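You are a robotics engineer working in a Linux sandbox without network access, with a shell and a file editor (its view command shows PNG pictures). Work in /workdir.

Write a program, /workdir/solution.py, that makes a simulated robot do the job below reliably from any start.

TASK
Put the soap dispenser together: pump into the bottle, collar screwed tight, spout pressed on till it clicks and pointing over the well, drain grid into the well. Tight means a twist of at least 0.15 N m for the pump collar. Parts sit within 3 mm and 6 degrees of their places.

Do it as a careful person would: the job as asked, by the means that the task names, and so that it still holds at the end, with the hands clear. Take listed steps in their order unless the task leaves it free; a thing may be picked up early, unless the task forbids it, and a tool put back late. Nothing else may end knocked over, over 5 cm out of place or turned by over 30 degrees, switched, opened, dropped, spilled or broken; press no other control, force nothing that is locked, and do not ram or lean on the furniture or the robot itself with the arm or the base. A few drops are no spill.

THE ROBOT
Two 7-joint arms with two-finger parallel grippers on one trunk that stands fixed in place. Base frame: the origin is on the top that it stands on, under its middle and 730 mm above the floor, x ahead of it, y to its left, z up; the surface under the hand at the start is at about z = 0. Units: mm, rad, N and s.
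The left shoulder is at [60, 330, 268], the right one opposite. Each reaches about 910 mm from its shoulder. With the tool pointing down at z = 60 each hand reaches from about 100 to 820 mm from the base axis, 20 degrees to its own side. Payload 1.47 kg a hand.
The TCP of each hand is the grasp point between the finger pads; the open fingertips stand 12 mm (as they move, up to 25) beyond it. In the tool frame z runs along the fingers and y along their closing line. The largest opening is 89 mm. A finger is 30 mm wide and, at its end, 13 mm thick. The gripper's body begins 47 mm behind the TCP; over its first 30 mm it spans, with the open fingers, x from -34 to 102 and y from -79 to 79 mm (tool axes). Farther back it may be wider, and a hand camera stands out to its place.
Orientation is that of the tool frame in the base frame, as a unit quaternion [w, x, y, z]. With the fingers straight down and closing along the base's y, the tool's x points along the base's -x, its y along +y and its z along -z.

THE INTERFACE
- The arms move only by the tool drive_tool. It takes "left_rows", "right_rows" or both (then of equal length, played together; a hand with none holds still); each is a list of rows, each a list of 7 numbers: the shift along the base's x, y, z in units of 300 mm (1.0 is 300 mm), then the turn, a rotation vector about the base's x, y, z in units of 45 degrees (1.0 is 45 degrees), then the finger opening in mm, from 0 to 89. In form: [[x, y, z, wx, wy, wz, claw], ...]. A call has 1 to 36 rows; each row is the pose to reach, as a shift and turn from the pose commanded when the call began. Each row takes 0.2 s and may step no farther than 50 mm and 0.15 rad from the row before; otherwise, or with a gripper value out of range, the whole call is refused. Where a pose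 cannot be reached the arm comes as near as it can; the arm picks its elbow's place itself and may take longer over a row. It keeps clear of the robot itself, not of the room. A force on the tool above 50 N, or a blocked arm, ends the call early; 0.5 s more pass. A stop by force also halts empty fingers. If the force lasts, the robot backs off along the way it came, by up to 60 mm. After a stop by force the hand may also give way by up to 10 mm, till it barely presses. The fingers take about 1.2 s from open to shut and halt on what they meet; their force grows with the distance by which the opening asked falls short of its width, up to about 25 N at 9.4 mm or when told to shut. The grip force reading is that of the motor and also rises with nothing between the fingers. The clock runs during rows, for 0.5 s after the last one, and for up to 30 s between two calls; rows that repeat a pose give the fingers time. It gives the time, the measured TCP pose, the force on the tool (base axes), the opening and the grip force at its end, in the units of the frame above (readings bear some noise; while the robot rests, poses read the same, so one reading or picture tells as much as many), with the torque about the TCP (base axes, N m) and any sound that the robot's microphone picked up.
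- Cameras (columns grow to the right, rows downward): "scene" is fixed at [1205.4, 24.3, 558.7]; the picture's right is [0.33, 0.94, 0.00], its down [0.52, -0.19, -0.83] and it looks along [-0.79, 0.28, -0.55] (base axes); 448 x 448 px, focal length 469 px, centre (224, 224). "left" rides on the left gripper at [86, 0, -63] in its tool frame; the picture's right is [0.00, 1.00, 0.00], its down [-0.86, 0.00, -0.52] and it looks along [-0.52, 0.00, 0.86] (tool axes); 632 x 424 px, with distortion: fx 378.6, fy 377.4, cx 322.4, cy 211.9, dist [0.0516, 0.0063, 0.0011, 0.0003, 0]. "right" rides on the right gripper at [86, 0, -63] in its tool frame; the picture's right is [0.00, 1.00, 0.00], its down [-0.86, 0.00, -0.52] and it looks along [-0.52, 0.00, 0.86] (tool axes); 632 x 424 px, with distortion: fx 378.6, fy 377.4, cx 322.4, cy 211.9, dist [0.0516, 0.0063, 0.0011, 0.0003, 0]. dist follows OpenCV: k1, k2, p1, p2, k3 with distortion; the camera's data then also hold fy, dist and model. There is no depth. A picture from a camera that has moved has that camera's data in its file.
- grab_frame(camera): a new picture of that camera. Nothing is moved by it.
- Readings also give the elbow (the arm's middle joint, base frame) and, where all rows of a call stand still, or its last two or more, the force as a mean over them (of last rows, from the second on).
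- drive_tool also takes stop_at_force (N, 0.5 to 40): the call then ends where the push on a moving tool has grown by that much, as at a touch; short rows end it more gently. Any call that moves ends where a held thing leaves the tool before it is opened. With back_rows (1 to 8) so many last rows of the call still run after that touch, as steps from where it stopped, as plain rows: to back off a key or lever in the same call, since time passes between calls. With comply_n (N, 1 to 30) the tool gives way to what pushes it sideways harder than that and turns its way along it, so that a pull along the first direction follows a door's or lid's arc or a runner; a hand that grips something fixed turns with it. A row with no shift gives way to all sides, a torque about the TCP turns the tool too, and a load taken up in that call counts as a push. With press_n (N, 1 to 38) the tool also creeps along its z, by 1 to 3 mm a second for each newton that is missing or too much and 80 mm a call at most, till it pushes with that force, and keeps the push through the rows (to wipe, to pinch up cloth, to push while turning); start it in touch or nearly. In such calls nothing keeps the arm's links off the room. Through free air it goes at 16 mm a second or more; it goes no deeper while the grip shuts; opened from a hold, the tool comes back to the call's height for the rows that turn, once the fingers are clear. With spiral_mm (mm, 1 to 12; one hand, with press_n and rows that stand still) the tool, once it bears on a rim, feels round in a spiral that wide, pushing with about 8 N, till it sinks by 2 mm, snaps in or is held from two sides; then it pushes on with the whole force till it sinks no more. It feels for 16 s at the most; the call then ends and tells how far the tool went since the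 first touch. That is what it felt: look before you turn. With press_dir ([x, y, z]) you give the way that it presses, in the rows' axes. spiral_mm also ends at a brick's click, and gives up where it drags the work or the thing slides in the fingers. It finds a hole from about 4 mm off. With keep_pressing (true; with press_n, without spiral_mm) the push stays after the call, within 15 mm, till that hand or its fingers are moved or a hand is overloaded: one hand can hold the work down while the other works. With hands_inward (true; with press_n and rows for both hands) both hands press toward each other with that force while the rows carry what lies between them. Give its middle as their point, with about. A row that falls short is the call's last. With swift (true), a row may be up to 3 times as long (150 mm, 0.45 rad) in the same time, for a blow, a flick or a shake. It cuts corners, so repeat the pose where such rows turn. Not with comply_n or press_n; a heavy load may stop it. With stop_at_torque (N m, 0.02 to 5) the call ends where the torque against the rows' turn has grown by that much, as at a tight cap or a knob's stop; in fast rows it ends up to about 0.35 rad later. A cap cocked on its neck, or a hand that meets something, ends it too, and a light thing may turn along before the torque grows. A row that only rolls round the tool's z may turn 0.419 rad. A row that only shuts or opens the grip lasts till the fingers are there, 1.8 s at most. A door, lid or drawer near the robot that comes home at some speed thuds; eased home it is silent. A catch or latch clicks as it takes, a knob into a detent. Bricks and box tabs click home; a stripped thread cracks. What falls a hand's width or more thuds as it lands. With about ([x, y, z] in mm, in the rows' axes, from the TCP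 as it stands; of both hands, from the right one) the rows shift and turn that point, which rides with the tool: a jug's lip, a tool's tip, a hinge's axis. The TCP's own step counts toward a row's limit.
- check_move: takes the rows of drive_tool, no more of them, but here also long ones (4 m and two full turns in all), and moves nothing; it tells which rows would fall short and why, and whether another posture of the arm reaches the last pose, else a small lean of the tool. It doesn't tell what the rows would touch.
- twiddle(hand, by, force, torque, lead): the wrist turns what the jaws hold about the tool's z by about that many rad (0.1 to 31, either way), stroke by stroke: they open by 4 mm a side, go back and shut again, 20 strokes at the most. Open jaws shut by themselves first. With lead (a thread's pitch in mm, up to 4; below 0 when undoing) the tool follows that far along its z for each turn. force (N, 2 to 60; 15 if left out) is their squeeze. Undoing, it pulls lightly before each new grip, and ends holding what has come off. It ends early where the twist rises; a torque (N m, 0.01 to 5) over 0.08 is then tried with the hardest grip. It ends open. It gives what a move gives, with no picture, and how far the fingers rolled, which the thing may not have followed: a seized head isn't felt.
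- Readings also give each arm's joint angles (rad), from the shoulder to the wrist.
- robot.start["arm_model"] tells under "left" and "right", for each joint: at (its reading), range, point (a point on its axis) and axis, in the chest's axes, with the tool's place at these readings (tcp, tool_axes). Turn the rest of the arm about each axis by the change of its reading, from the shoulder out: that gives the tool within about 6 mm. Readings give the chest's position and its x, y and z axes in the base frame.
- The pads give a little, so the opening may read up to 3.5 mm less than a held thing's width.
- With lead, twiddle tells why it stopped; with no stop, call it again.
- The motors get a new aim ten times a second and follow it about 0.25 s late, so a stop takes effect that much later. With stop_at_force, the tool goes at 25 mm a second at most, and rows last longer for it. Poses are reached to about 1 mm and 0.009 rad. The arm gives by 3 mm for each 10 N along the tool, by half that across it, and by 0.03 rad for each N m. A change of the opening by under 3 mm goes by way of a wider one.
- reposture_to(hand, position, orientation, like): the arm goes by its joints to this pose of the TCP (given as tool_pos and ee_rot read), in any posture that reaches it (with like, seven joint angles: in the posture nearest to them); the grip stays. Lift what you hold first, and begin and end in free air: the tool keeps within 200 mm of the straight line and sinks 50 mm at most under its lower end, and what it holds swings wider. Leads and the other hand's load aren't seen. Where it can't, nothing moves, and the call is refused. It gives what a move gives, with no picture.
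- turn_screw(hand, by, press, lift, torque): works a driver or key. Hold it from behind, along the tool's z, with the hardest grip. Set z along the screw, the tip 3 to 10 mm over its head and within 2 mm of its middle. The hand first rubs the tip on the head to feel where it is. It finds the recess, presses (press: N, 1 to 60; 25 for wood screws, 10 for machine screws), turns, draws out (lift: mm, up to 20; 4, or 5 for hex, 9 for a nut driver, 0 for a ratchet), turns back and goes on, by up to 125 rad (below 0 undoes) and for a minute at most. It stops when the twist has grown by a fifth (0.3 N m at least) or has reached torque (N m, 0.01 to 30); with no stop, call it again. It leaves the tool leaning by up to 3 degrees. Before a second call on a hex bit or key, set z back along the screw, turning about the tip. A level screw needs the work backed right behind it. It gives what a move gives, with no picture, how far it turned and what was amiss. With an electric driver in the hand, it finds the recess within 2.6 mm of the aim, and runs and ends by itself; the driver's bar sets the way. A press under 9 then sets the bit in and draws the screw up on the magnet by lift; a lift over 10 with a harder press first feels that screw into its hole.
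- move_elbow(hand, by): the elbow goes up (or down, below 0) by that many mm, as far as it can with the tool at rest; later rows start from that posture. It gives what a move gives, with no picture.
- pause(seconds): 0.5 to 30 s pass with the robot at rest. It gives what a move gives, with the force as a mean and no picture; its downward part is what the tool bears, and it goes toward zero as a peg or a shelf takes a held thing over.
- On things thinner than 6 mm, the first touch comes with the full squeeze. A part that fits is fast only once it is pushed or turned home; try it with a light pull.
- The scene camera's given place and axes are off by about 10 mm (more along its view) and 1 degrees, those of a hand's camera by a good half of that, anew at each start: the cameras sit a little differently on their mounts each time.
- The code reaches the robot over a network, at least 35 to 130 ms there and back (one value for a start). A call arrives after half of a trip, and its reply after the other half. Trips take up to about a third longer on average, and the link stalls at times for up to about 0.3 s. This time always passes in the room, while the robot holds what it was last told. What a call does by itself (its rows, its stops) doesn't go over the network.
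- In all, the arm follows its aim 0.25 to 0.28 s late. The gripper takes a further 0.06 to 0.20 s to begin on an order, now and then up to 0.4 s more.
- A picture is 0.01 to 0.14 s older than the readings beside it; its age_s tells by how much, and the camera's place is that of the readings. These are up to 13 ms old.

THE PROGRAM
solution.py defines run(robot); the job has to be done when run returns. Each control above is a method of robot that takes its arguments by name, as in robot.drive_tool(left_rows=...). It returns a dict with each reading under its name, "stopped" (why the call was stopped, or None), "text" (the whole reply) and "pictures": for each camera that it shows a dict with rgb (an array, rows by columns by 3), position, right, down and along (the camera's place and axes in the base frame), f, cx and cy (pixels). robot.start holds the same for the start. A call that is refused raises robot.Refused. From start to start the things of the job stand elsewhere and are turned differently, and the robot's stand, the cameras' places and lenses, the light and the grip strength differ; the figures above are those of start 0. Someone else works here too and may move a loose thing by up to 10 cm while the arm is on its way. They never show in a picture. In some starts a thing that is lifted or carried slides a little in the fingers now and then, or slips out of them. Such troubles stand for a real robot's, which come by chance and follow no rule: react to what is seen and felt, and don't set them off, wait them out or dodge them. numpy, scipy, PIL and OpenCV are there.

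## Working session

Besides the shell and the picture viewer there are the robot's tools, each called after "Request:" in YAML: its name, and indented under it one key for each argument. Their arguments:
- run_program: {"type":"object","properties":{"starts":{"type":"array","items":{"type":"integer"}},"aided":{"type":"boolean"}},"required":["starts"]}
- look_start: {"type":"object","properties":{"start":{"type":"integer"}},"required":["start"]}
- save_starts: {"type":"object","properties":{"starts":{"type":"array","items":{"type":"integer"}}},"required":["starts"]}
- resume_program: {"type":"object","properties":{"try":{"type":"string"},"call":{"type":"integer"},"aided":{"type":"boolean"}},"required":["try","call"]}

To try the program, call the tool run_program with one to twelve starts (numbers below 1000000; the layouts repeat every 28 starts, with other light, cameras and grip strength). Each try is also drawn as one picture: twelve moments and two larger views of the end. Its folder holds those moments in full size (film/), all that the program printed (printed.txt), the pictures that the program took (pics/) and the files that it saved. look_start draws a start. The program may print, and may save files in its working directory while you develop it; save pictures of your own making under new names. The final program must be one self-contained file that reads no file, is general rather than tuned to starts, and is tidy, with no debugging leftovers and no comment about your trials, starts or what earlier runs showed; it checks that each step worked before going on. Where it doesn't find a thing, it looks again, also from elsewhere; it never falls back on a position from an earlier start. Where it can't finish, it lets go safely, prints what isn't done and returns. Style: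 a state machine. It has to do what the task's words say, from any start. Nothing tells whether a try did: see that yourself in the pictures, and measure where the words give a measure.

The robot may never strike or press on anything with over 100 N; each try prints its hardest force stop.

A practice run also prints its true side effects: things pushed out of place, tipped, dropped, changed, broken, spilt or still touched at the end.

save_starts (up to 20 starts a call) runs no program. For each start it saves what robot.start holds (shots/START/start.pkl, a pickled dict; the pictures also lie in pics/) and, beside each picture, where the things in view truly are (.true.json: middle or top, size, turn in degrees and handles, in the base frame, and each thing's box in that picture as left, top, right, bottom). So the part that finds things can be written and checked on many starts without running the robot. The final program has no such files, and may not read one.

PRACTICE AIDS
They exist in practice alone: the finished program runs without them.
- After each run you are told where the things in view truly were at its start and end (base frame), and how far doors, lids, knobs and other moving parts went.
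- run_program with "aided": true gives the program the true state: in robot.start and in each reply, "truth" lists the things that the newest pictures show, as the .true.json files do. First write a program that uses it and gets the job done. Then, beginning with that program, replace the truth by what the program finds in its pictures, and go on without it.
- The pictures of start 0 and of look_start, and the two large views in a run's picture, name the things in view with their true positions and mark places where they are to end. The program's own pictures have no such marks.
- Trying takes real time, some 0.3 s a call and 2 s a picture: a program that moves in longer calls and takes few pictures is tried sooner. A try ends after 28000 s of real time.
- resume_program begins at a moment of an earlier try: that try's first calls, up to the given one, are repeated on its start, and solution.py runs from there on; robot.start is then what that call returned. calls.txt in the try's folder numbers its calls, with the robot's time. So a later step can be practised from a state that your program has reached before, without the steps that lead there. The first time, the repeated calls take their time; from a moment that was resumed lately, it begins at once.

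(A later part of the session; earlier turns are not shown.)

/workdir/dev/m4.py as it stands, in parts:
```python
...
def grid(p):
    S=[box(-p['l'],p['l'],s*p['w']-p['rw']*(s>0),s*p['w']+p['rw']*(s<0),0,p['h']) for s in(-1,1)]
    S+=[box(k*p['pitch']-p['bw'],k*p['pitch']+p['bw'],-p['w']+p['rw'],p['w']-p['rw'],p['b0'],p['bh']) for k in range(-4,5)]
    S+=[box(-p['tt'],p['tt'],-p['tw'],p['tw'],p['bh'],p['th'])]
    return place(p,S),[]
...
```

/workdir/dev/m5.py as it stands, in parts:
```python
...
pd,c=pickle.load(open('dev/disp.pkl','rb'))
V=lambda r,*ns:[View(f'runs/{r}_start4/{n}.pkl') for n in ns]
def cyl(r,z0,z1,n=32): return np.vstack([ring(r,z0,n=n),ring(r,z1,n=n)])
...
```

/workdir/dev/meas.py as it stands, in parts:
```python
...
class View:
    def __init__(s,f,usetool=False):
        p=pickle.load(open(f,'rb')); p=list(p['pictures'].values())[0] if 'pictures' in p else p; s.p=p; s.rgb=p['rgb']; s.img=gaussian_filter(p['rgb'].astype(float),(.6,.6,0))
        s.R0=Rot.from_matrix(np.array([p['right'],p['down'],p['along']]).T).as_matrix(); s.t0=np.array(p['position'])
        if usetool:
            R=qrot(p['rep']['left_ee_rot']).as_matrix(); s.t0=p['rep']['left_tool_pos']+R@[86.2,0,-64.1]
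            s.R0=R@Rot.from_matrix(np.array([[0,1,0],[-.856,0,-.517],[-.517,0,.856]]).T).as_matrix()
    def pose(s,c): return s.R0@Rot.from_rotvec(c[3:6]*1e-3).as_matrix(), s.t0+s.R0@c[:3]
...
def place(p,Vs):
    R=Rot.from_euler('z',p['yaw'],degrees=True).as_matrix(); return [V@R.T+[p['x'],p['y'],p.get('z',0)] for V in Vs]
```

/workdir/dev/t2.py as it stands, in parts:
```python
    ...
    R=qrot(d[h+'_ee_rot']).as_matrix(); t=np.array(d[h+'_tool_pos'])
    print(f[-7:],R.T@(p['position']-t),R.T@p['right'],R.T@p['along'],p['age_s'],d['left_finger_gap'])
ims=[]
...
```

View /workdir/dev/a.png

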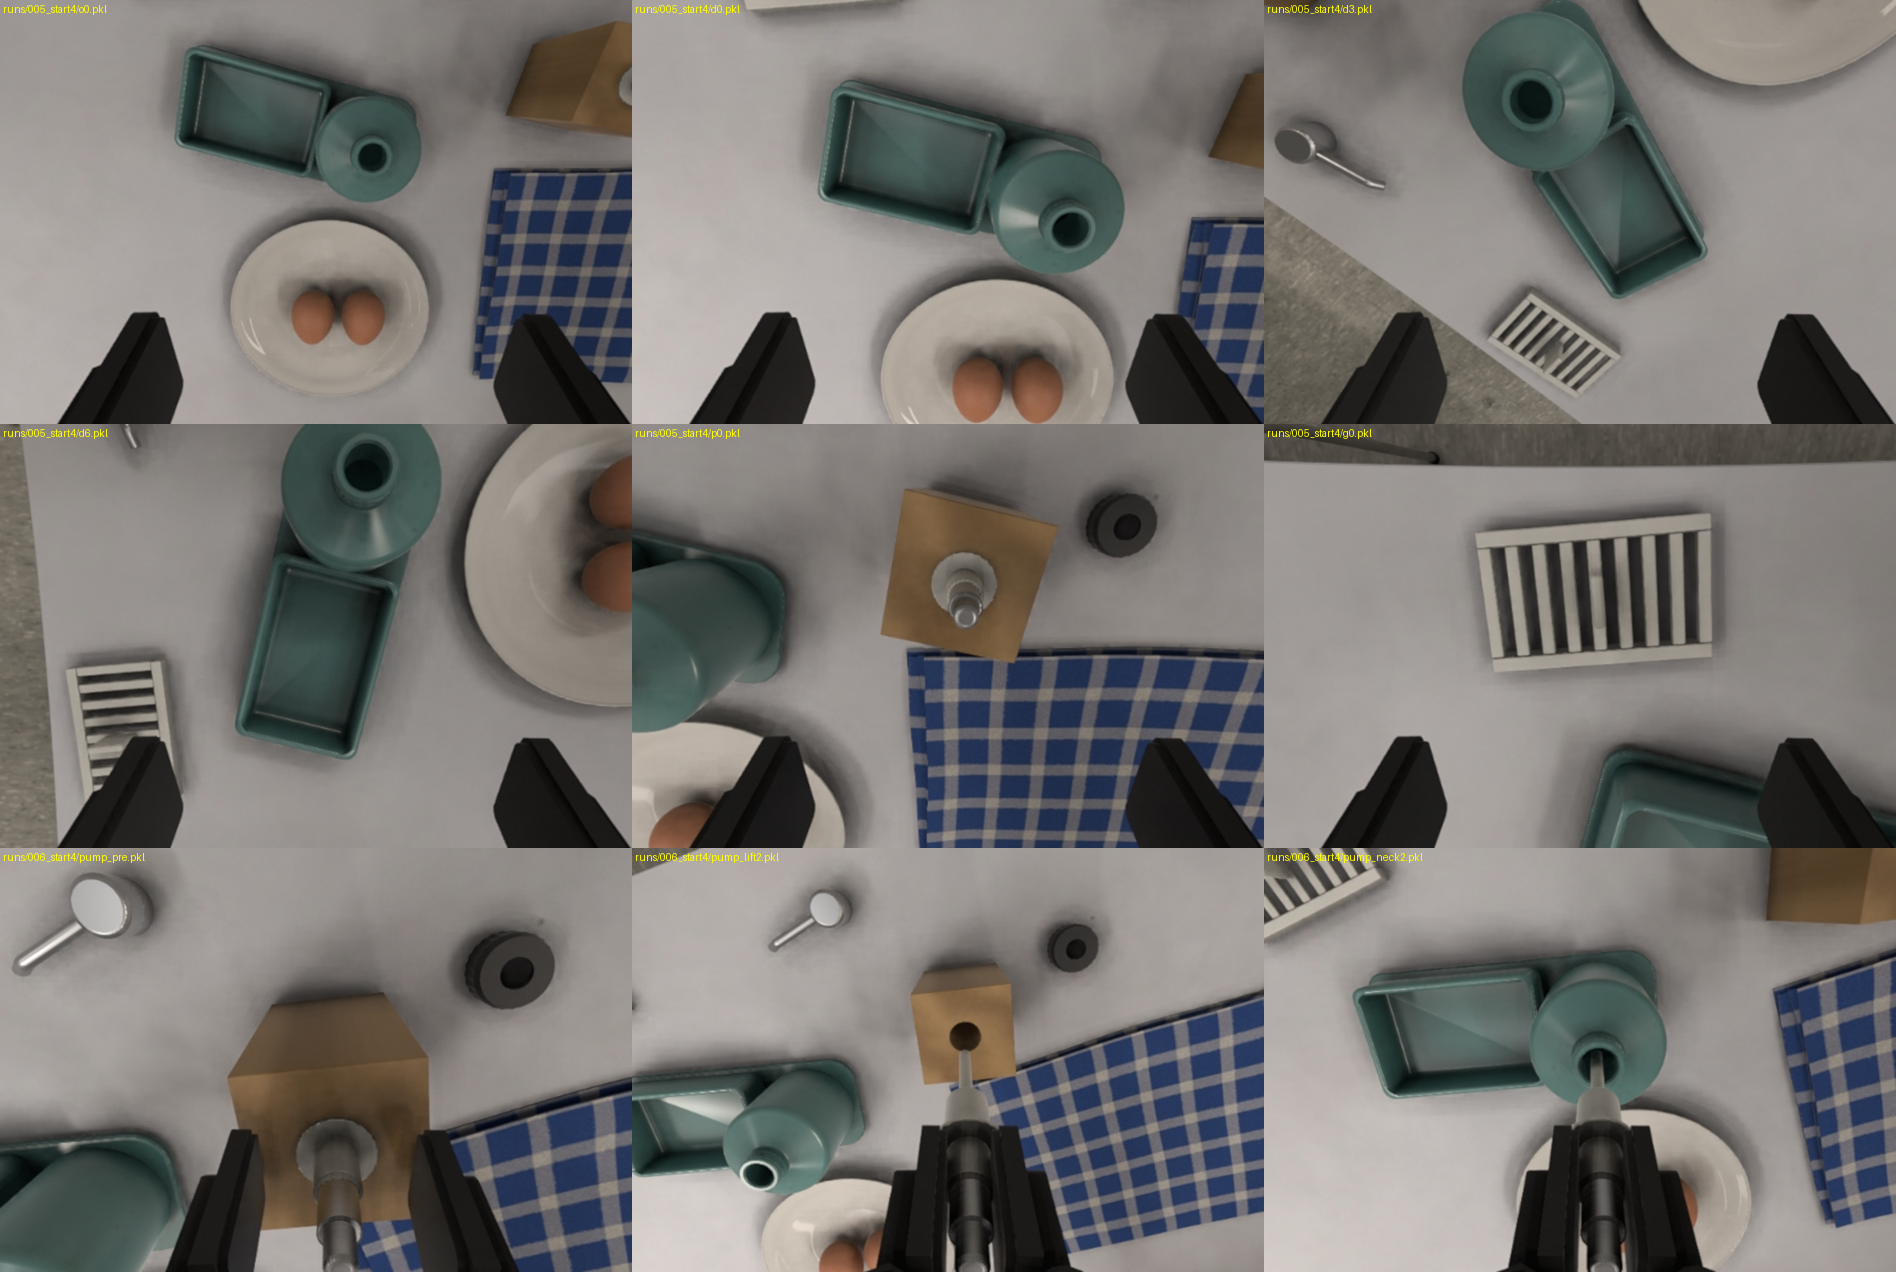

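View /workdir/dev/b.png

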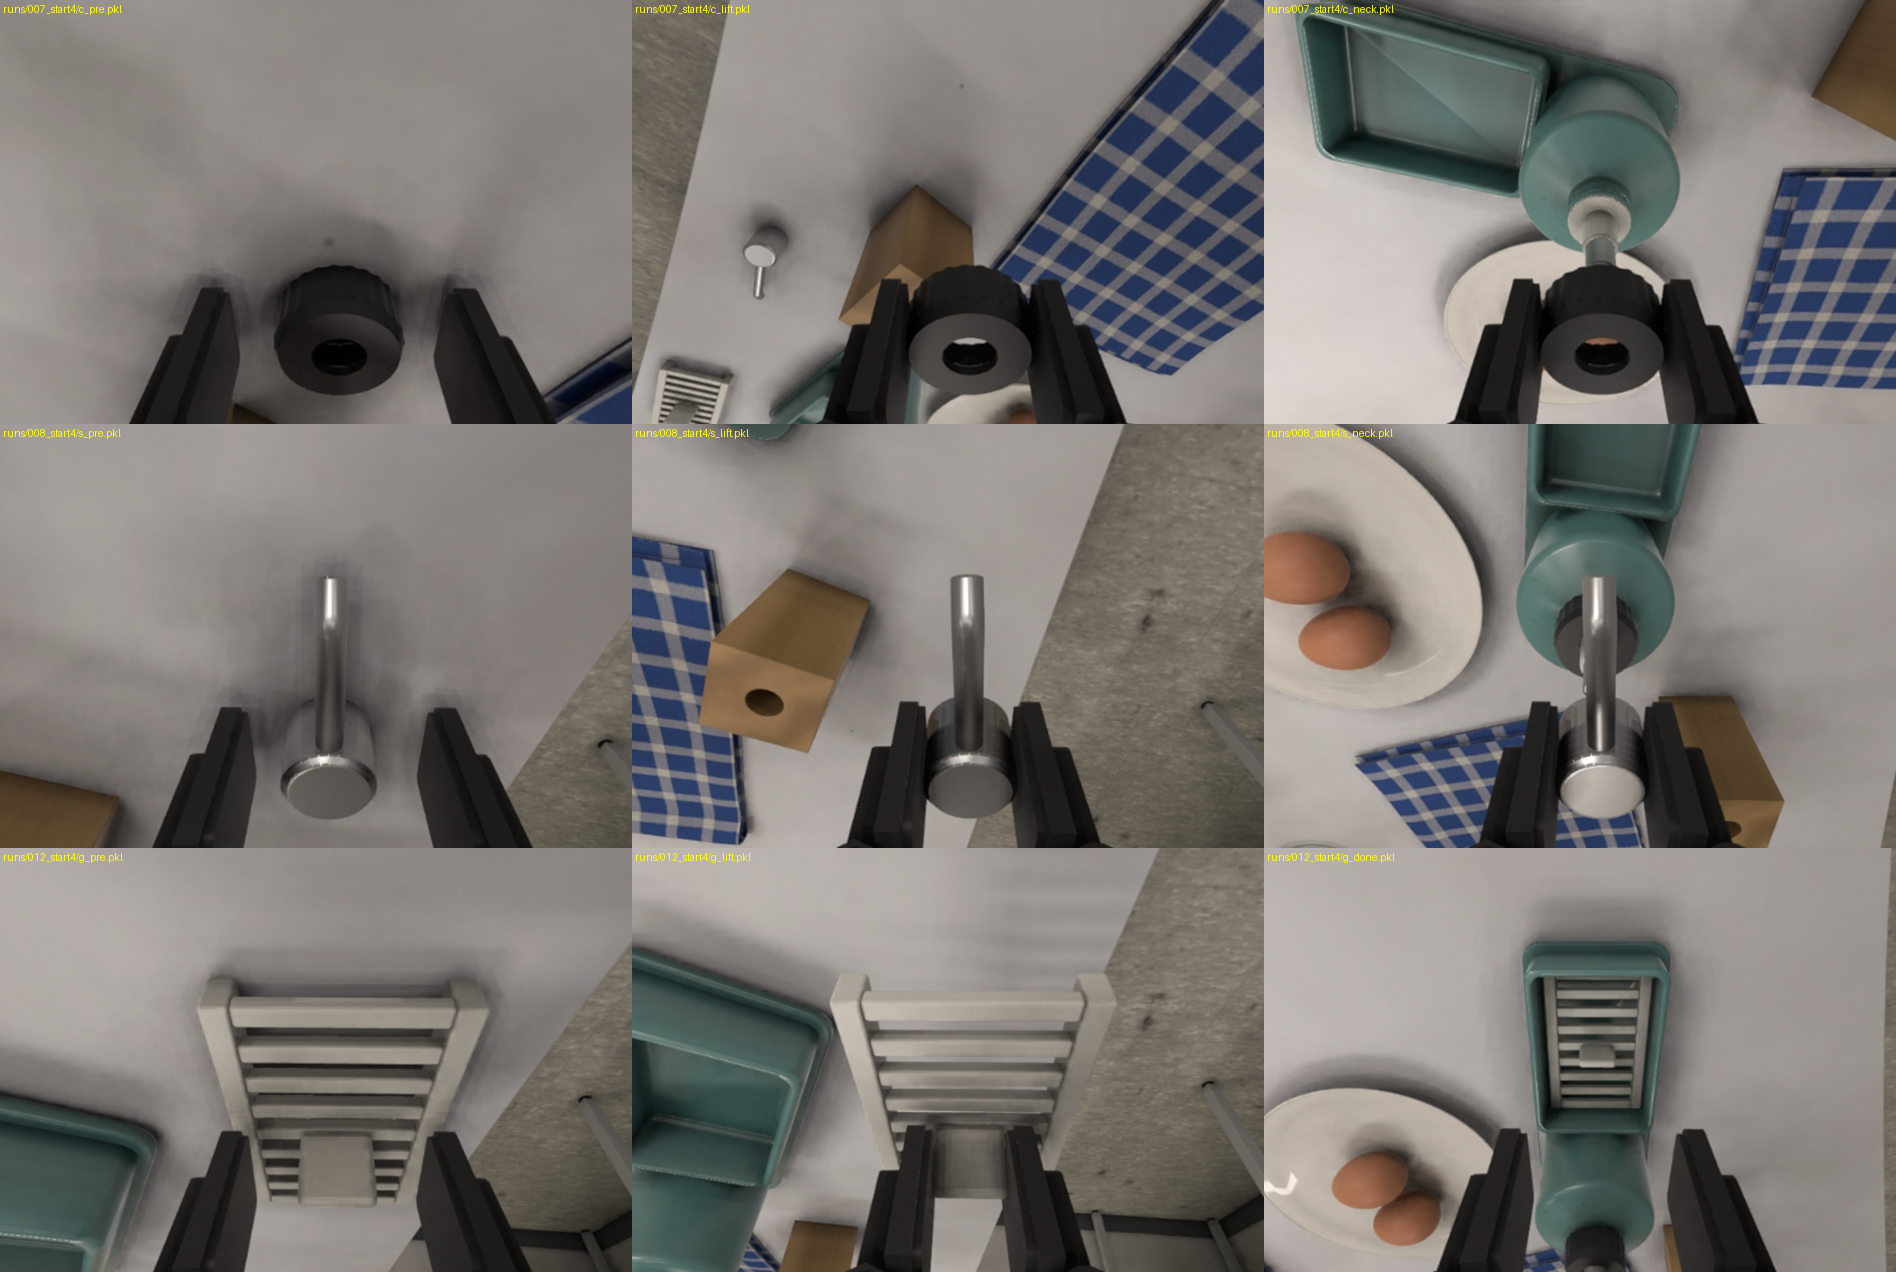

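```bash
mkdir -p /workdir/dev/src; cd /workdir; cat > dev/src/a_geometry.py <<'EOF'
"""Assembles the soap dispenser with the left arm: pump, collar, spout, drain grid.

Every part is a small model of convex solids whose edges are fitted to the pictures of the
hand camera. Units are mm, N and degrees unless a name says otherwise.
"""
import itertools

import cv2
import numpy as np
from scipy.spatial import ConvexHull
from scipy.spatial.transform import Rotation

UP = np.array([0.0, 0.0, 1.0])


# ---------------------------------------------------------------------------- geometry

def turn(axis, degrees):
    return Rotation.from_euler(axis, degrees, degrees=True).as_matrix()


def wrap(degrees, period=360.0):
    return (degrees + period / 2) % period - period / 2


class Pose:
    """A rigid placement: origin p and axes R."""

    def __init__(self, p=(0, 0, 0), R=None):
        self.p = np.array(p, float)
        self.R = np.eye(3) if R is None else np.array(R, float)

    def __matmul__(self, other):
        if isinstance(other, Pose):
            return Pose(self.p + self.R @ other.p, self.R @ other.R)
        return np.asarray(other, float) @ self.R.T + self.p

    def inv(self):
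        return Pose(-self.R.T @ self.p, self.R.T)

    def shifted(self, by):
        return Pose(self.p + by, self.R)

    def nudged(self, step):
        """Shifted by step[:3] and turned about its origin by the rotation vector step[3:]."""
        return Pose(self.p + step[:3], cv2.Rodrigues(np.radians(step[3:]))[0] @ self.R)

    def step_to(self, other):
        swing = Rotation.from_matrix(other.R @ self.R.T).as_rotvec(degrees=True)
        return np.r_[other.p - self.p, swing]

    @property
    def yaw(self):
        return np.degrees(np.arctan2(self.R[1, 0], self.R[0, 0]))

    @property
    def tilt(self):
        return np.degrees(np.arccos(np.clip(self.R[2, 2], -1, 1)))


def ring(radius, z, x=0.0, corners=48):
    angle = np.arange(corners) * 2 * np.pi / corners
    return np.c_[x + radius * np.cos(angle), radius * np.sin(angle), np.full(corners, z)]


def lathe(*profile, x=0.0):
    return np.vstack([ring(radius, z, x) for radius, z in profile])


def box(xs, ys, zs):
    return np.array(list(itertools.product(xs, ys, zs)), float)


def rod(start, end, radius):
    """A round bar whose axis lies in the xz plane."""
    along = np.subtract(end, start) / np.linalg.norm(np.subtract(end, start))
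    rim = ring(radius, 0, corners=16) @ np.array([[0, 1, 0], np.cross(along, [0, 1, 0]), along])
    return np.vstack([rim + start, rim + end])


def rounded(x0, x1, half, radii, z, inset=0.0):
    """A rectangle with rounded corners; radii are those at x0 and at x1."""
    back, front = radii
    centres = [(x1 - front, half - front, front), (x0 + back, half - back, back),
               (x0 + back, back - half, back), (x1 - front, front - half, front)]
    arcs = []
    for quarter, (x, y, radius) in enumerate(centres):
        angle = (quarter + np.linspace(0, 1, 6)) * np.pi / 2
        arcs.append(np.c_[x + (radius - inset) * np.cos(angle),
                          y + (radius - inset) * np.sin(angle), np.full(6, z)])
    return np.vstack(arcs)


class Shape:
    """Convex solids, closed creases on them, and the colour of the thing."""

    def __init__(self, solids, creases=(), colour=None, period=360.0, outlined=None):
        self.solids = list(solids)
        self.creases = list(creases)
        self.colour = colour
        self.period = period
        self.outlined = self.solids if outlined is None else list(outlined)
        self.planes = [np.unique(ConvexHull(s).equations.round(5), axis=0) for s in self.solids]
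        self.corners = np.vstack(self.solids)
        self.middle = (self.corners.min(0) + self.corners.max(0)) / 2

    def hides(self, points, eye, skin=0.4):
        """Which of the points are hidden from the eye, all in the shape's frame."""
        hidden = np.zeros(len(points), bool)
        for planes in self.planes:
            height = planes[:, :3] @ eye + planes[:, 3] + skin
            rate = (points - eye) @ planes[:, :3].T
            crossing = -height / np.where(np.abs(rate) < 1e-9, 1e-9, rate)
            enter = np.where(rate < 0, crossing, 0).max(1)
            leave = np.where(rate >= 0, crossing, 1).min(1)
            hidden |= enter < np.minimum(leave, 1)
        return hidden

    def distance(self, points):
        """A lower bound of each point's distance from the shape, below 0 inside it."""
        return np.min([(points @ p[:, :3].T + p[:, 3]).max(1) for p in self.planes], axis=0)

EOF
cat > dev/src/b_models.py <<'EOF'

# ---------------------------------------------------------------------------- the things

NECK_X, NECK_TOP = -58.0, 105.0
WELL_X, WELL_FLOOR, WELL_RIM = 38.2, 8.0, 38.0
FLANGE, PUMP_LENGTH = 90.0, 133.0
HOLDER_TOP = 96.0
PITCH = 3.0


def dispenser_shape():
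    """Origin under the middle of its plate, x from the bottle to the well."""
    plate = np.vstack([rounded(-103, 103, 45, (22, 11.7), z, inset)
                       for z, inset in ((1.5, 0), (6.5, 0), (8, 1.5))])
    well = np.vstack([rounded(-21, 97.5, 40.2, (8.3, 8.3), z, inset)
                      for z, inset in ((8, 0), (WELL_RIM - 2, 0), (WELL_RIM - 0.6, 0.6), (WELL_RIM, 2))])
    bottle = lathe((38.6, 8), (38.6, 78), (37.4, 80.5), (13, 92), x=NECK_X)
    neck = lathe((13, 90), (13, NECK_TOP - 0.5), x=NECK_X)
    return Shape([plate, well, bottle, neck], [ring(9.45, NECK_TOP, NECK_X)], "teal")


def pump_shape():
    """Origin at the foot of its tube."""
    solids = [lathe((3, 0), (3, 56)), lathe((3, 54), (8, 60), (8, FLANGE)),
              lathe((13, FLANGE), (13, FLANGE + 2)), lathe((7, FLANGE + 2), (7, 110)),
              lathe((5.5, 110), (5.5, 122)), lathe((4, 122), (4, 132), (3, PUMP_LENGTH))]
    return Shape(solids, colour="pale", period=0)


def collar_shape():
    """Origin in the middle of its open side."""
    body = lathe((18, 0.5), (18, 13), (16.5, 17))
    return Shape([body], [ring(7.45, 17)], "black", period=0)


def spout_shape():
    """Origin under its head, x along the nozzle."""
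    head = lathe((13, 0), (13, 22), (11.5, 24))
    solids = [head, rod((11, 0, 18), (47, 0, 18), 3.5), rod((47, 0, 18), (56.5, 0, 12.5), 3.5)]
    return Shape(solids, [ring(11.5, 24)], "metal")


def grid_shape():
    """Origin under its middle, x along its length."""
    frame = box((-51, 51), (-32, 32), (0, 10.3))
    tab = box((-2.5, 2.5), (-11, 11), (10, 34))
    slots = [np.array([[x + 2.7, -25.5, 10.3], [x + 9.3, -25.5, 10.3],
                       [x + 9.3, 25.5, 10.3], [x + 2.7, 25.5, 10.3]]) for x in np.arange(-48, 48, 12)]
    return Shape([frame, tab], slots, "pale", period=180, outlined=[frame])


DISPENSER = dispenser_shape()
HOLDER = Shape([box((-30, 30), (-30, 30), (0, HOLDER_TOP))],
               [rounded(-30, 30, 30, (0.1, 0.1), HOLDER_TOP)], "wood", period=90)
PUMP, COLLAR, SPOUT, GRID = pump_shape(), collar_shape(), spout_shape(), grid_shape()


# ---------------------------------------------------------------------------- the hand

def fingertip(gap):
    """How far the fingertips stand beyond the TCP at this opening."""
    return np.sqrt(55 ** 2 - (gap / 2 - 9) ** 2) - 30


def finger_boxes(gap):
    tip = fingertip(gap)
    boxes = []
    for side in (-1, 1):
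        inner = side * gap / 2
        boxes += [((-16, 16), (inner, inner + side * 6.5), (tip - 13, tip)),
                  ((-16, 16), (inner, inner + side * 14), (tip - 60, tip - 12)),
                  ((-16, 16), (inner, inner + side * 31), (tip - 85, tip - 48))]
    return boxes

EOF
cat > dev/src/c_vision.py <<'EOF'

# ---------------------------------------------------------------------------- pictures

ON_TABLE = (30, 30, 0, 0, 0, 30)
MOUNT_DOUBT = (5, 5, 5, 0.6, 0.6, 0.6)


class View:
    """A picture of the hand camera, with the camera's and the tool's place."""

    def __init__(self, picture, tool, gap, mount):
        self.rgb = cv2.GaussianBlur(np.asarray(picture["rgb"], np.float32), (0, 0), 0.7)
        self.size = np.array(self.rgb.shape[1::-1])
        axes = np.array([picture["right"], picture["down"], picture["along"]], float).T
        self.given = Pose(picture["position"], Rotation.from_matrix(axes).as_matrix())
        self.focal = np.array([picture["f"], picture.get("fy", picture["f"])])
        self.centre = np.array([picture["cx"], picture["cy"]])
        self.lens = np.array(picture.get("dist", np.zeros(5)), float)
        self.tool, self.gap = tool, gap
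        self.remount(mount)

    def remount(self, mount):
        self.eye = self.given @ mount
        self.fingers = self.silhouette([self.tool @ box(*b) for b in finger_boxes(self.gap)])

    def pixels(self, local):
        """Pixels of points given in the camera's frame."""
        x, y = np.clip(local[:, :2] / np.maximum(local[:, 2:], 1.0), -2.5, 2.5).T
        k1, k2, p1, p2, _ = self.lens
        r = x * x + y * y
        gain = 1 + k1 * r + k2 * r * r
        bent = np.c_[x * gain + 2 * p1 * x * y + p2 * (r + 2 * x * x),
                     y * gain + 2 * p2 * x * y + p1 * (r + 2 * y * y)]
        return bent * self.focal + self.centre

    def project(self, points):
        return self.pixels(self.eye.inv() @ points)

    def inside(self, pixels, margin=0):
        return ((pixels >= margin) & (pixels <= self.size - 1 - margin)).all(-1)

    def read(self, image, pixels):
        """The image's values at the pixels, which are rows by columns by 2."""
        where = np.ascontiguousarray(pixels, np.float32)
        return cv2.remap(image, where, None, cv2.INTER_LINEAR, borderMode=cv2.BORDER_REPLICATE)

    def silhouette(self, solids):
        mask = np.zeros(self.rgb.shape[:2], np.uint8)
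        for solid in solids:
            corners = np.round(self.project(solid) * 8).astype(np.int32)
            cv2.fillConvexPoly(mask, cv2.convexHull(corners), 1, shift=3)
        return mask

    def covered(self, mask, pixels):
        u, v = np.clip(np.round(pixels), 0, self.size - 1).astype(int).T
        return mask[v, u] > 0


def along_loop(points, pixels, spacing):
    """Evenly spaced points on a closed line, and the line's normals in the picture."""
    steps = np.roll(pixels, -1, 0) - pixels
    lengths = np.linalg.norm(steps, axis=1) + 1e-9
    ends = np.r_[0, np.cumsum(lengths)]
    marks = np.arange(spacing / 2, ends[-1], spacing)
    side = np.searchsorted(ends, marks) - 1
    share = ((marks - ends[side]) / lengths[side])[:, None]
    spots = points[side] * (1 - share) + np.roll(points, -1, 0)[side] * share
    return spots, steps[side, ::-1] * [1, -1] / lengths[side, None]


def model_edges(shape, project, eye, spacing):
    """Points on the outlines and creases that are seen from the eye, in the shape's frame."""
    found = []
    for solid in shape.outlined:
        pixels = project(solid)
        hull = cv2.convexHull(pixels.astype(np.float32), returnPoints=False)[:, 0]
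        found.append(along_loop(solid[hull], pixels[hull], spacing))
    outline_count = sum(len(points) for points, _ in found)
    found += [along_loop(crease, project(crease), spacing) for crease in shape.creases]
    points, normals = (np.vstack(column) for column in zip(*found))
    outline = np.arange(len(points)) < outline_count
    seen = ~shape.hides(points, eye)
    return points[seen], normals[seen], outline[seen]


class Edges:
    """A shape's edges as a view should show them, and the steps in the picture near them."""

    def __init__(self, view, shape, pose, others, reach):
        self.view = view
        eye = view.eye.p
        points, normals, outline = model_edges(
            shape, lambda p: view.project(pose @ p), pose.inv() @ eye, spacing=3)
        placed = pose @ points
        pixels = view.project(placed)
        if shape.colour == "teal":
            own = view.silhouette([pose @ solid for solid in shape.solids])
            wanted = ~(outline & view.covered(own, pixels + 2.5 * normals))
        else:
            wanted = np.ones(len(points), bool)
        usable = wanted & view.inside(pixels, 4)
        usable &= ~view.covered(cv2.dilate(view.fingers, np.ones((7, 7), np.uint8)), pixels)
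        for other, where in others:
            if usable.any():
                usable[usable] = ~other.hides(where.inv() @ placed[usable], where.inv() @ eye, -0.5)
        self.share_in_view = usable.sum() / max(wanted.sum(), 1)
        self.points, self.normals, self.pixels = points[usable], normals[usable], pixels[usable]
        if usable.any():
            self.offsets, self.strengths = self.steps(reach)
        else:
            self.offsets = self.strengths = np.zeros((0, 3))

    def steps(self, reach):
        """The three clearest steps in colour across each edge point."""
        offsets = np.arange(-reach - 1.0, reach + 1.1, 0.5)
        line = self.pixels[:, None] + offsets[None, :, None] * self.normals[:, None]
        sideways = self.normals[:, None, ::-1] * [1, -1]
        profile = sum(self.view.read(self.view.rgb, line + k * sideways) for k in (-1, 0, 1)) / 3
        slope = np.linalg.norm(profile[:, 2:] - profile[:, :-2], axis=2)
        before, here, after = slope[:, :-2], slope[:, 1:-1], slope[:, 2:]
        peaks = np.where((here > before) & (here >= after), here, 0)
        exact = offsets[2:-2] + 0.25 * (before - after) / np.minimum(before - 2 * here + after, -1e-6)
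        best = np.argsort(-peaks, axis=1)[:, :3]
        return np.take_along_axis(exact, best, 1), np.take_along_axis(peaks, best, 1)

    def shift(self, pose, eye):
        """How far each edge point moves across its edge with the shape and the camera so placed."""
        pixels = self.view.pixels(eye.inv() @ pose @ self.points)
        return ((pixels - self.pixels) * self.normals).sum(1)

    def match(self, shift, scale):
        """Each point's distance from its likeliest step, and the trust in that."""
        misses = self.offsets - shift[:, None]
        trust = self.strengths ** 2 / (self.strengths ** 2 + 6.0 ** 2) / (1 + (misses / scale) ** 2)
        best = (trust * np.sqrt(self.strengths)).argmax(1)[:, None]
        return np.take_along_axis(misses, best, 1)[:, 0], np.take_along_axis(trust, best, 1)[:, 0]

    def support(self):
        """The share of the edge points that the picture bears out."""
        hits = ((np.abs(self.offsets) < 1.2) & (self.strengths > 4)).any(1)
        return hits.sum() / max(len(hits), 25)


def fit(views, shape, pose, doubt, others=(), reaches=(10, 5, 3, 2), axes=None, mount=None):
    """Moves the shape until its edges lie on those of the pictures.

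    doubt is how far it may be off along and about the axes (0 holds it). With a mount the
    camera's seat on the hand is fitted too. Gives the pose and the mount.
    """
    doubts = np.r_[doubt, MOUNT_DOUBT if mount else np.zeros(6)].astype(float)
    free = np.nonzero(doubts)[0]
    axes = np.kron(np.eye(2), np.eye(3) if axes is None else axes)

    def placed(values):
        seat = mount and mount.nudged(values[6:])
        return pose.nudged(axes @ values[:6]), seat

    def shifts(edges, values):
        where, seat = placed(values)
        return [e.shift(where, e.view.given @ seat if seat else e.view.eye) for e in edges]

    values = np.zeros(12)
    for reach in reaches:
        edges = [Edges(view, shape, placed(values)[0], others, reach) for view in views]
        now = np.concatenate(shifts(edges, values))
        slopes = np.array([np.concatenate(shifts(edges, values + 0.01 * np.eye(12)[k])) - now
                           for k in free]).T / 0.01
        for scale in reach * np.array([0.6, 0.45, 0.35, 0.25]):
            matches = [e.match(s, scale) for e, s in zip(edges, shifts(edges, values))]
            misses, trust = (np.concatenate(column) for column in zip(*matches))
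            weighted = slopes.T * trust / max(scale, 1.0) ** 2
            stiffness = 1 / doubts[free] ** 2
            values[free] += np.linalg.solve(weighted @ slopes + np.diag(stiffness),
                                            weighted @ misses - stiffness * values[free])
        if mount:
            for view in views:
                view.remount(placed(values)[1])
    return placed(values)

EOF
cat > dev/off.py <<'EOF'
import sys,glob,pickle,time,json,os
os.environ.setdefault('OMP_NUM_THREADS','1')
src=''.join(open(f).read() for f in sorted(glob.glob('/workdir/dev/src/[a-y]_*.py')))
exec(compile(src,'sol','exec'))
np.set_printoptions(precision=2,suppress=True,linewidth=200)
def qmat(q): return Rotation.from_quat([q[1],q[2],q[3],q[0]]).as_matrix()
M4=Pose().nudged(np.r_[-3.6,-3.2,3.0,np.degrees([-7.9e-3,-7.3e-3,-3.5e-3])])
def load(f,mount=M4):
    p=pickle.load(open(f,'rb'))
    if 'pictures' in p: rep=p; p=p['pictures']['left']
    else: rep=p['rep']
    v=View(p,Pose(rep['left_tool_pos'],qmat(rep['left_ee_rot'])),rep['left_finger_gap'],mount); v.raw=p['rgb']; v.truth=p.get('truth'); v.name=f; return v
def V(r,*ns): return [load(f'runs/{r}_start4/{n}.pkl') for n in ns]
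def P(x,y,yaw,z=0): return Pose((x,y,z),turn('z',yaw))
def overlay(v,items,size=(632,424),crop=True,fingers=False):
    es=[Edges(v,s,p,o,2) for s,p,o in items]
    q=np.vstack([e.pixels for e in es]) if es else np.zeros((0,2))
    if crop and len(q): lo=q.min(0)-12; hi=q.max(0)+12; Z=min(size[0]/(hi-lo)[0],size[1]/(hi-lo)[1])
    else: lo=np.zeros(2); Z=size[0]/632
    A=np.array([[Z,0,-lo[0]*Z],[0,Z,-lo[1]*Z]])
    im=cv2.warpAffine(v.raw,A,size,flags=cv2.INTER_CUBIC)
    for e in es:
        hit=((np.abs(e.offsets)<1.2)&(e.strengths>4)).any(1)
        for p,h in zip(e.pixels,hit): cv2.circle(im,tuple(np.round((p-lo)*Z).astype(int).tolist()),1,(0,255,0) if h else (255,0,0),-1)
    if fingers:
        m=cv2.warpAffine(v.fingers*255,A,size)>127
        cs,_=cv2.findContours(m.astype(np.uint8),cv2.RETR_LIST,cv2.CHAIN_APPROX_NONE); cv2.drawContours(im,cs,-1,(255,255,0),1)
    cv2.putText(im,'/'.join(v.name.split('/')[-2:])+' '+' '.join('%.2f'%e.support() for e in es),(3,12),0,.42,(255,255,0),1)
    return im
def sheet(ims,out,cols=3):
    ims=list(ims)
    while len(ims)%cols: ims.append(ims[0]*0)
    cv2.imwrite(out,np.vstack([np.hstack(ims[k:k+cols]) for k in range(0,len(ims),cols)])[:,:,::-1])
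EOF
cat > dev/t3.py <<'EOF'
exec(open('dev/off.py').read())
vs=V('005','o0',*['d%d'%k for k in range(11)])
t=time.time()
p,m=fit(vs,DISPENSER,P(605,329,76),ON_TABLE,reaches=(4,3,2,2),mount=M4)
print(time.time()-t,p.p,p.yaw,Pose().step_to(m),Pose().step_to(M4),[round(Edges(v,DISPENSER,p,(),2).support(),2) for v in vs])
print(sorted(glob.glob('runs/005_start4/f*.pkl')))
fs=[load(f,m) for f in sorted(glob.glob('runs/005_start4/f*.pkl'))]
ims=[overlay(v,[],crop=False,fingers=True) for v in fs[:6]]+[overlay(v,[(DISPENSER,p,())]) for v in vs[3:6]]
sheet(ims,'dev/a.png')
EOF
python dev/t3.py
```

```text
0.789884090423584 [605.09 329.29   0.  ] 75.53325666552908 [-2.73 -3.43  4.18 -0.45 -0.66  0.22] [-3.6  -3.2   3.   -0.45 -0.42 -0.2 ] [np.float64(1.0), np.float64(0.99), np.float64(0.78), np.float64(1.0), np.float64(0.99), np.float64(0.91), np.float64(0.97), np.float64(0.91), np.float64(0.88), np.float64(0.9), np.float64(0.96), np.float64(0.99)]
['runs/005_start4/f0.pkl', 'runs/005_start4/f12.pkl', 'runs/005_start4/f26.pkl', 'runs/005_start4/f36.pkl', 'runs/005_start4/f50.pkl', 'runs/005_start4/f70.pkl']
```

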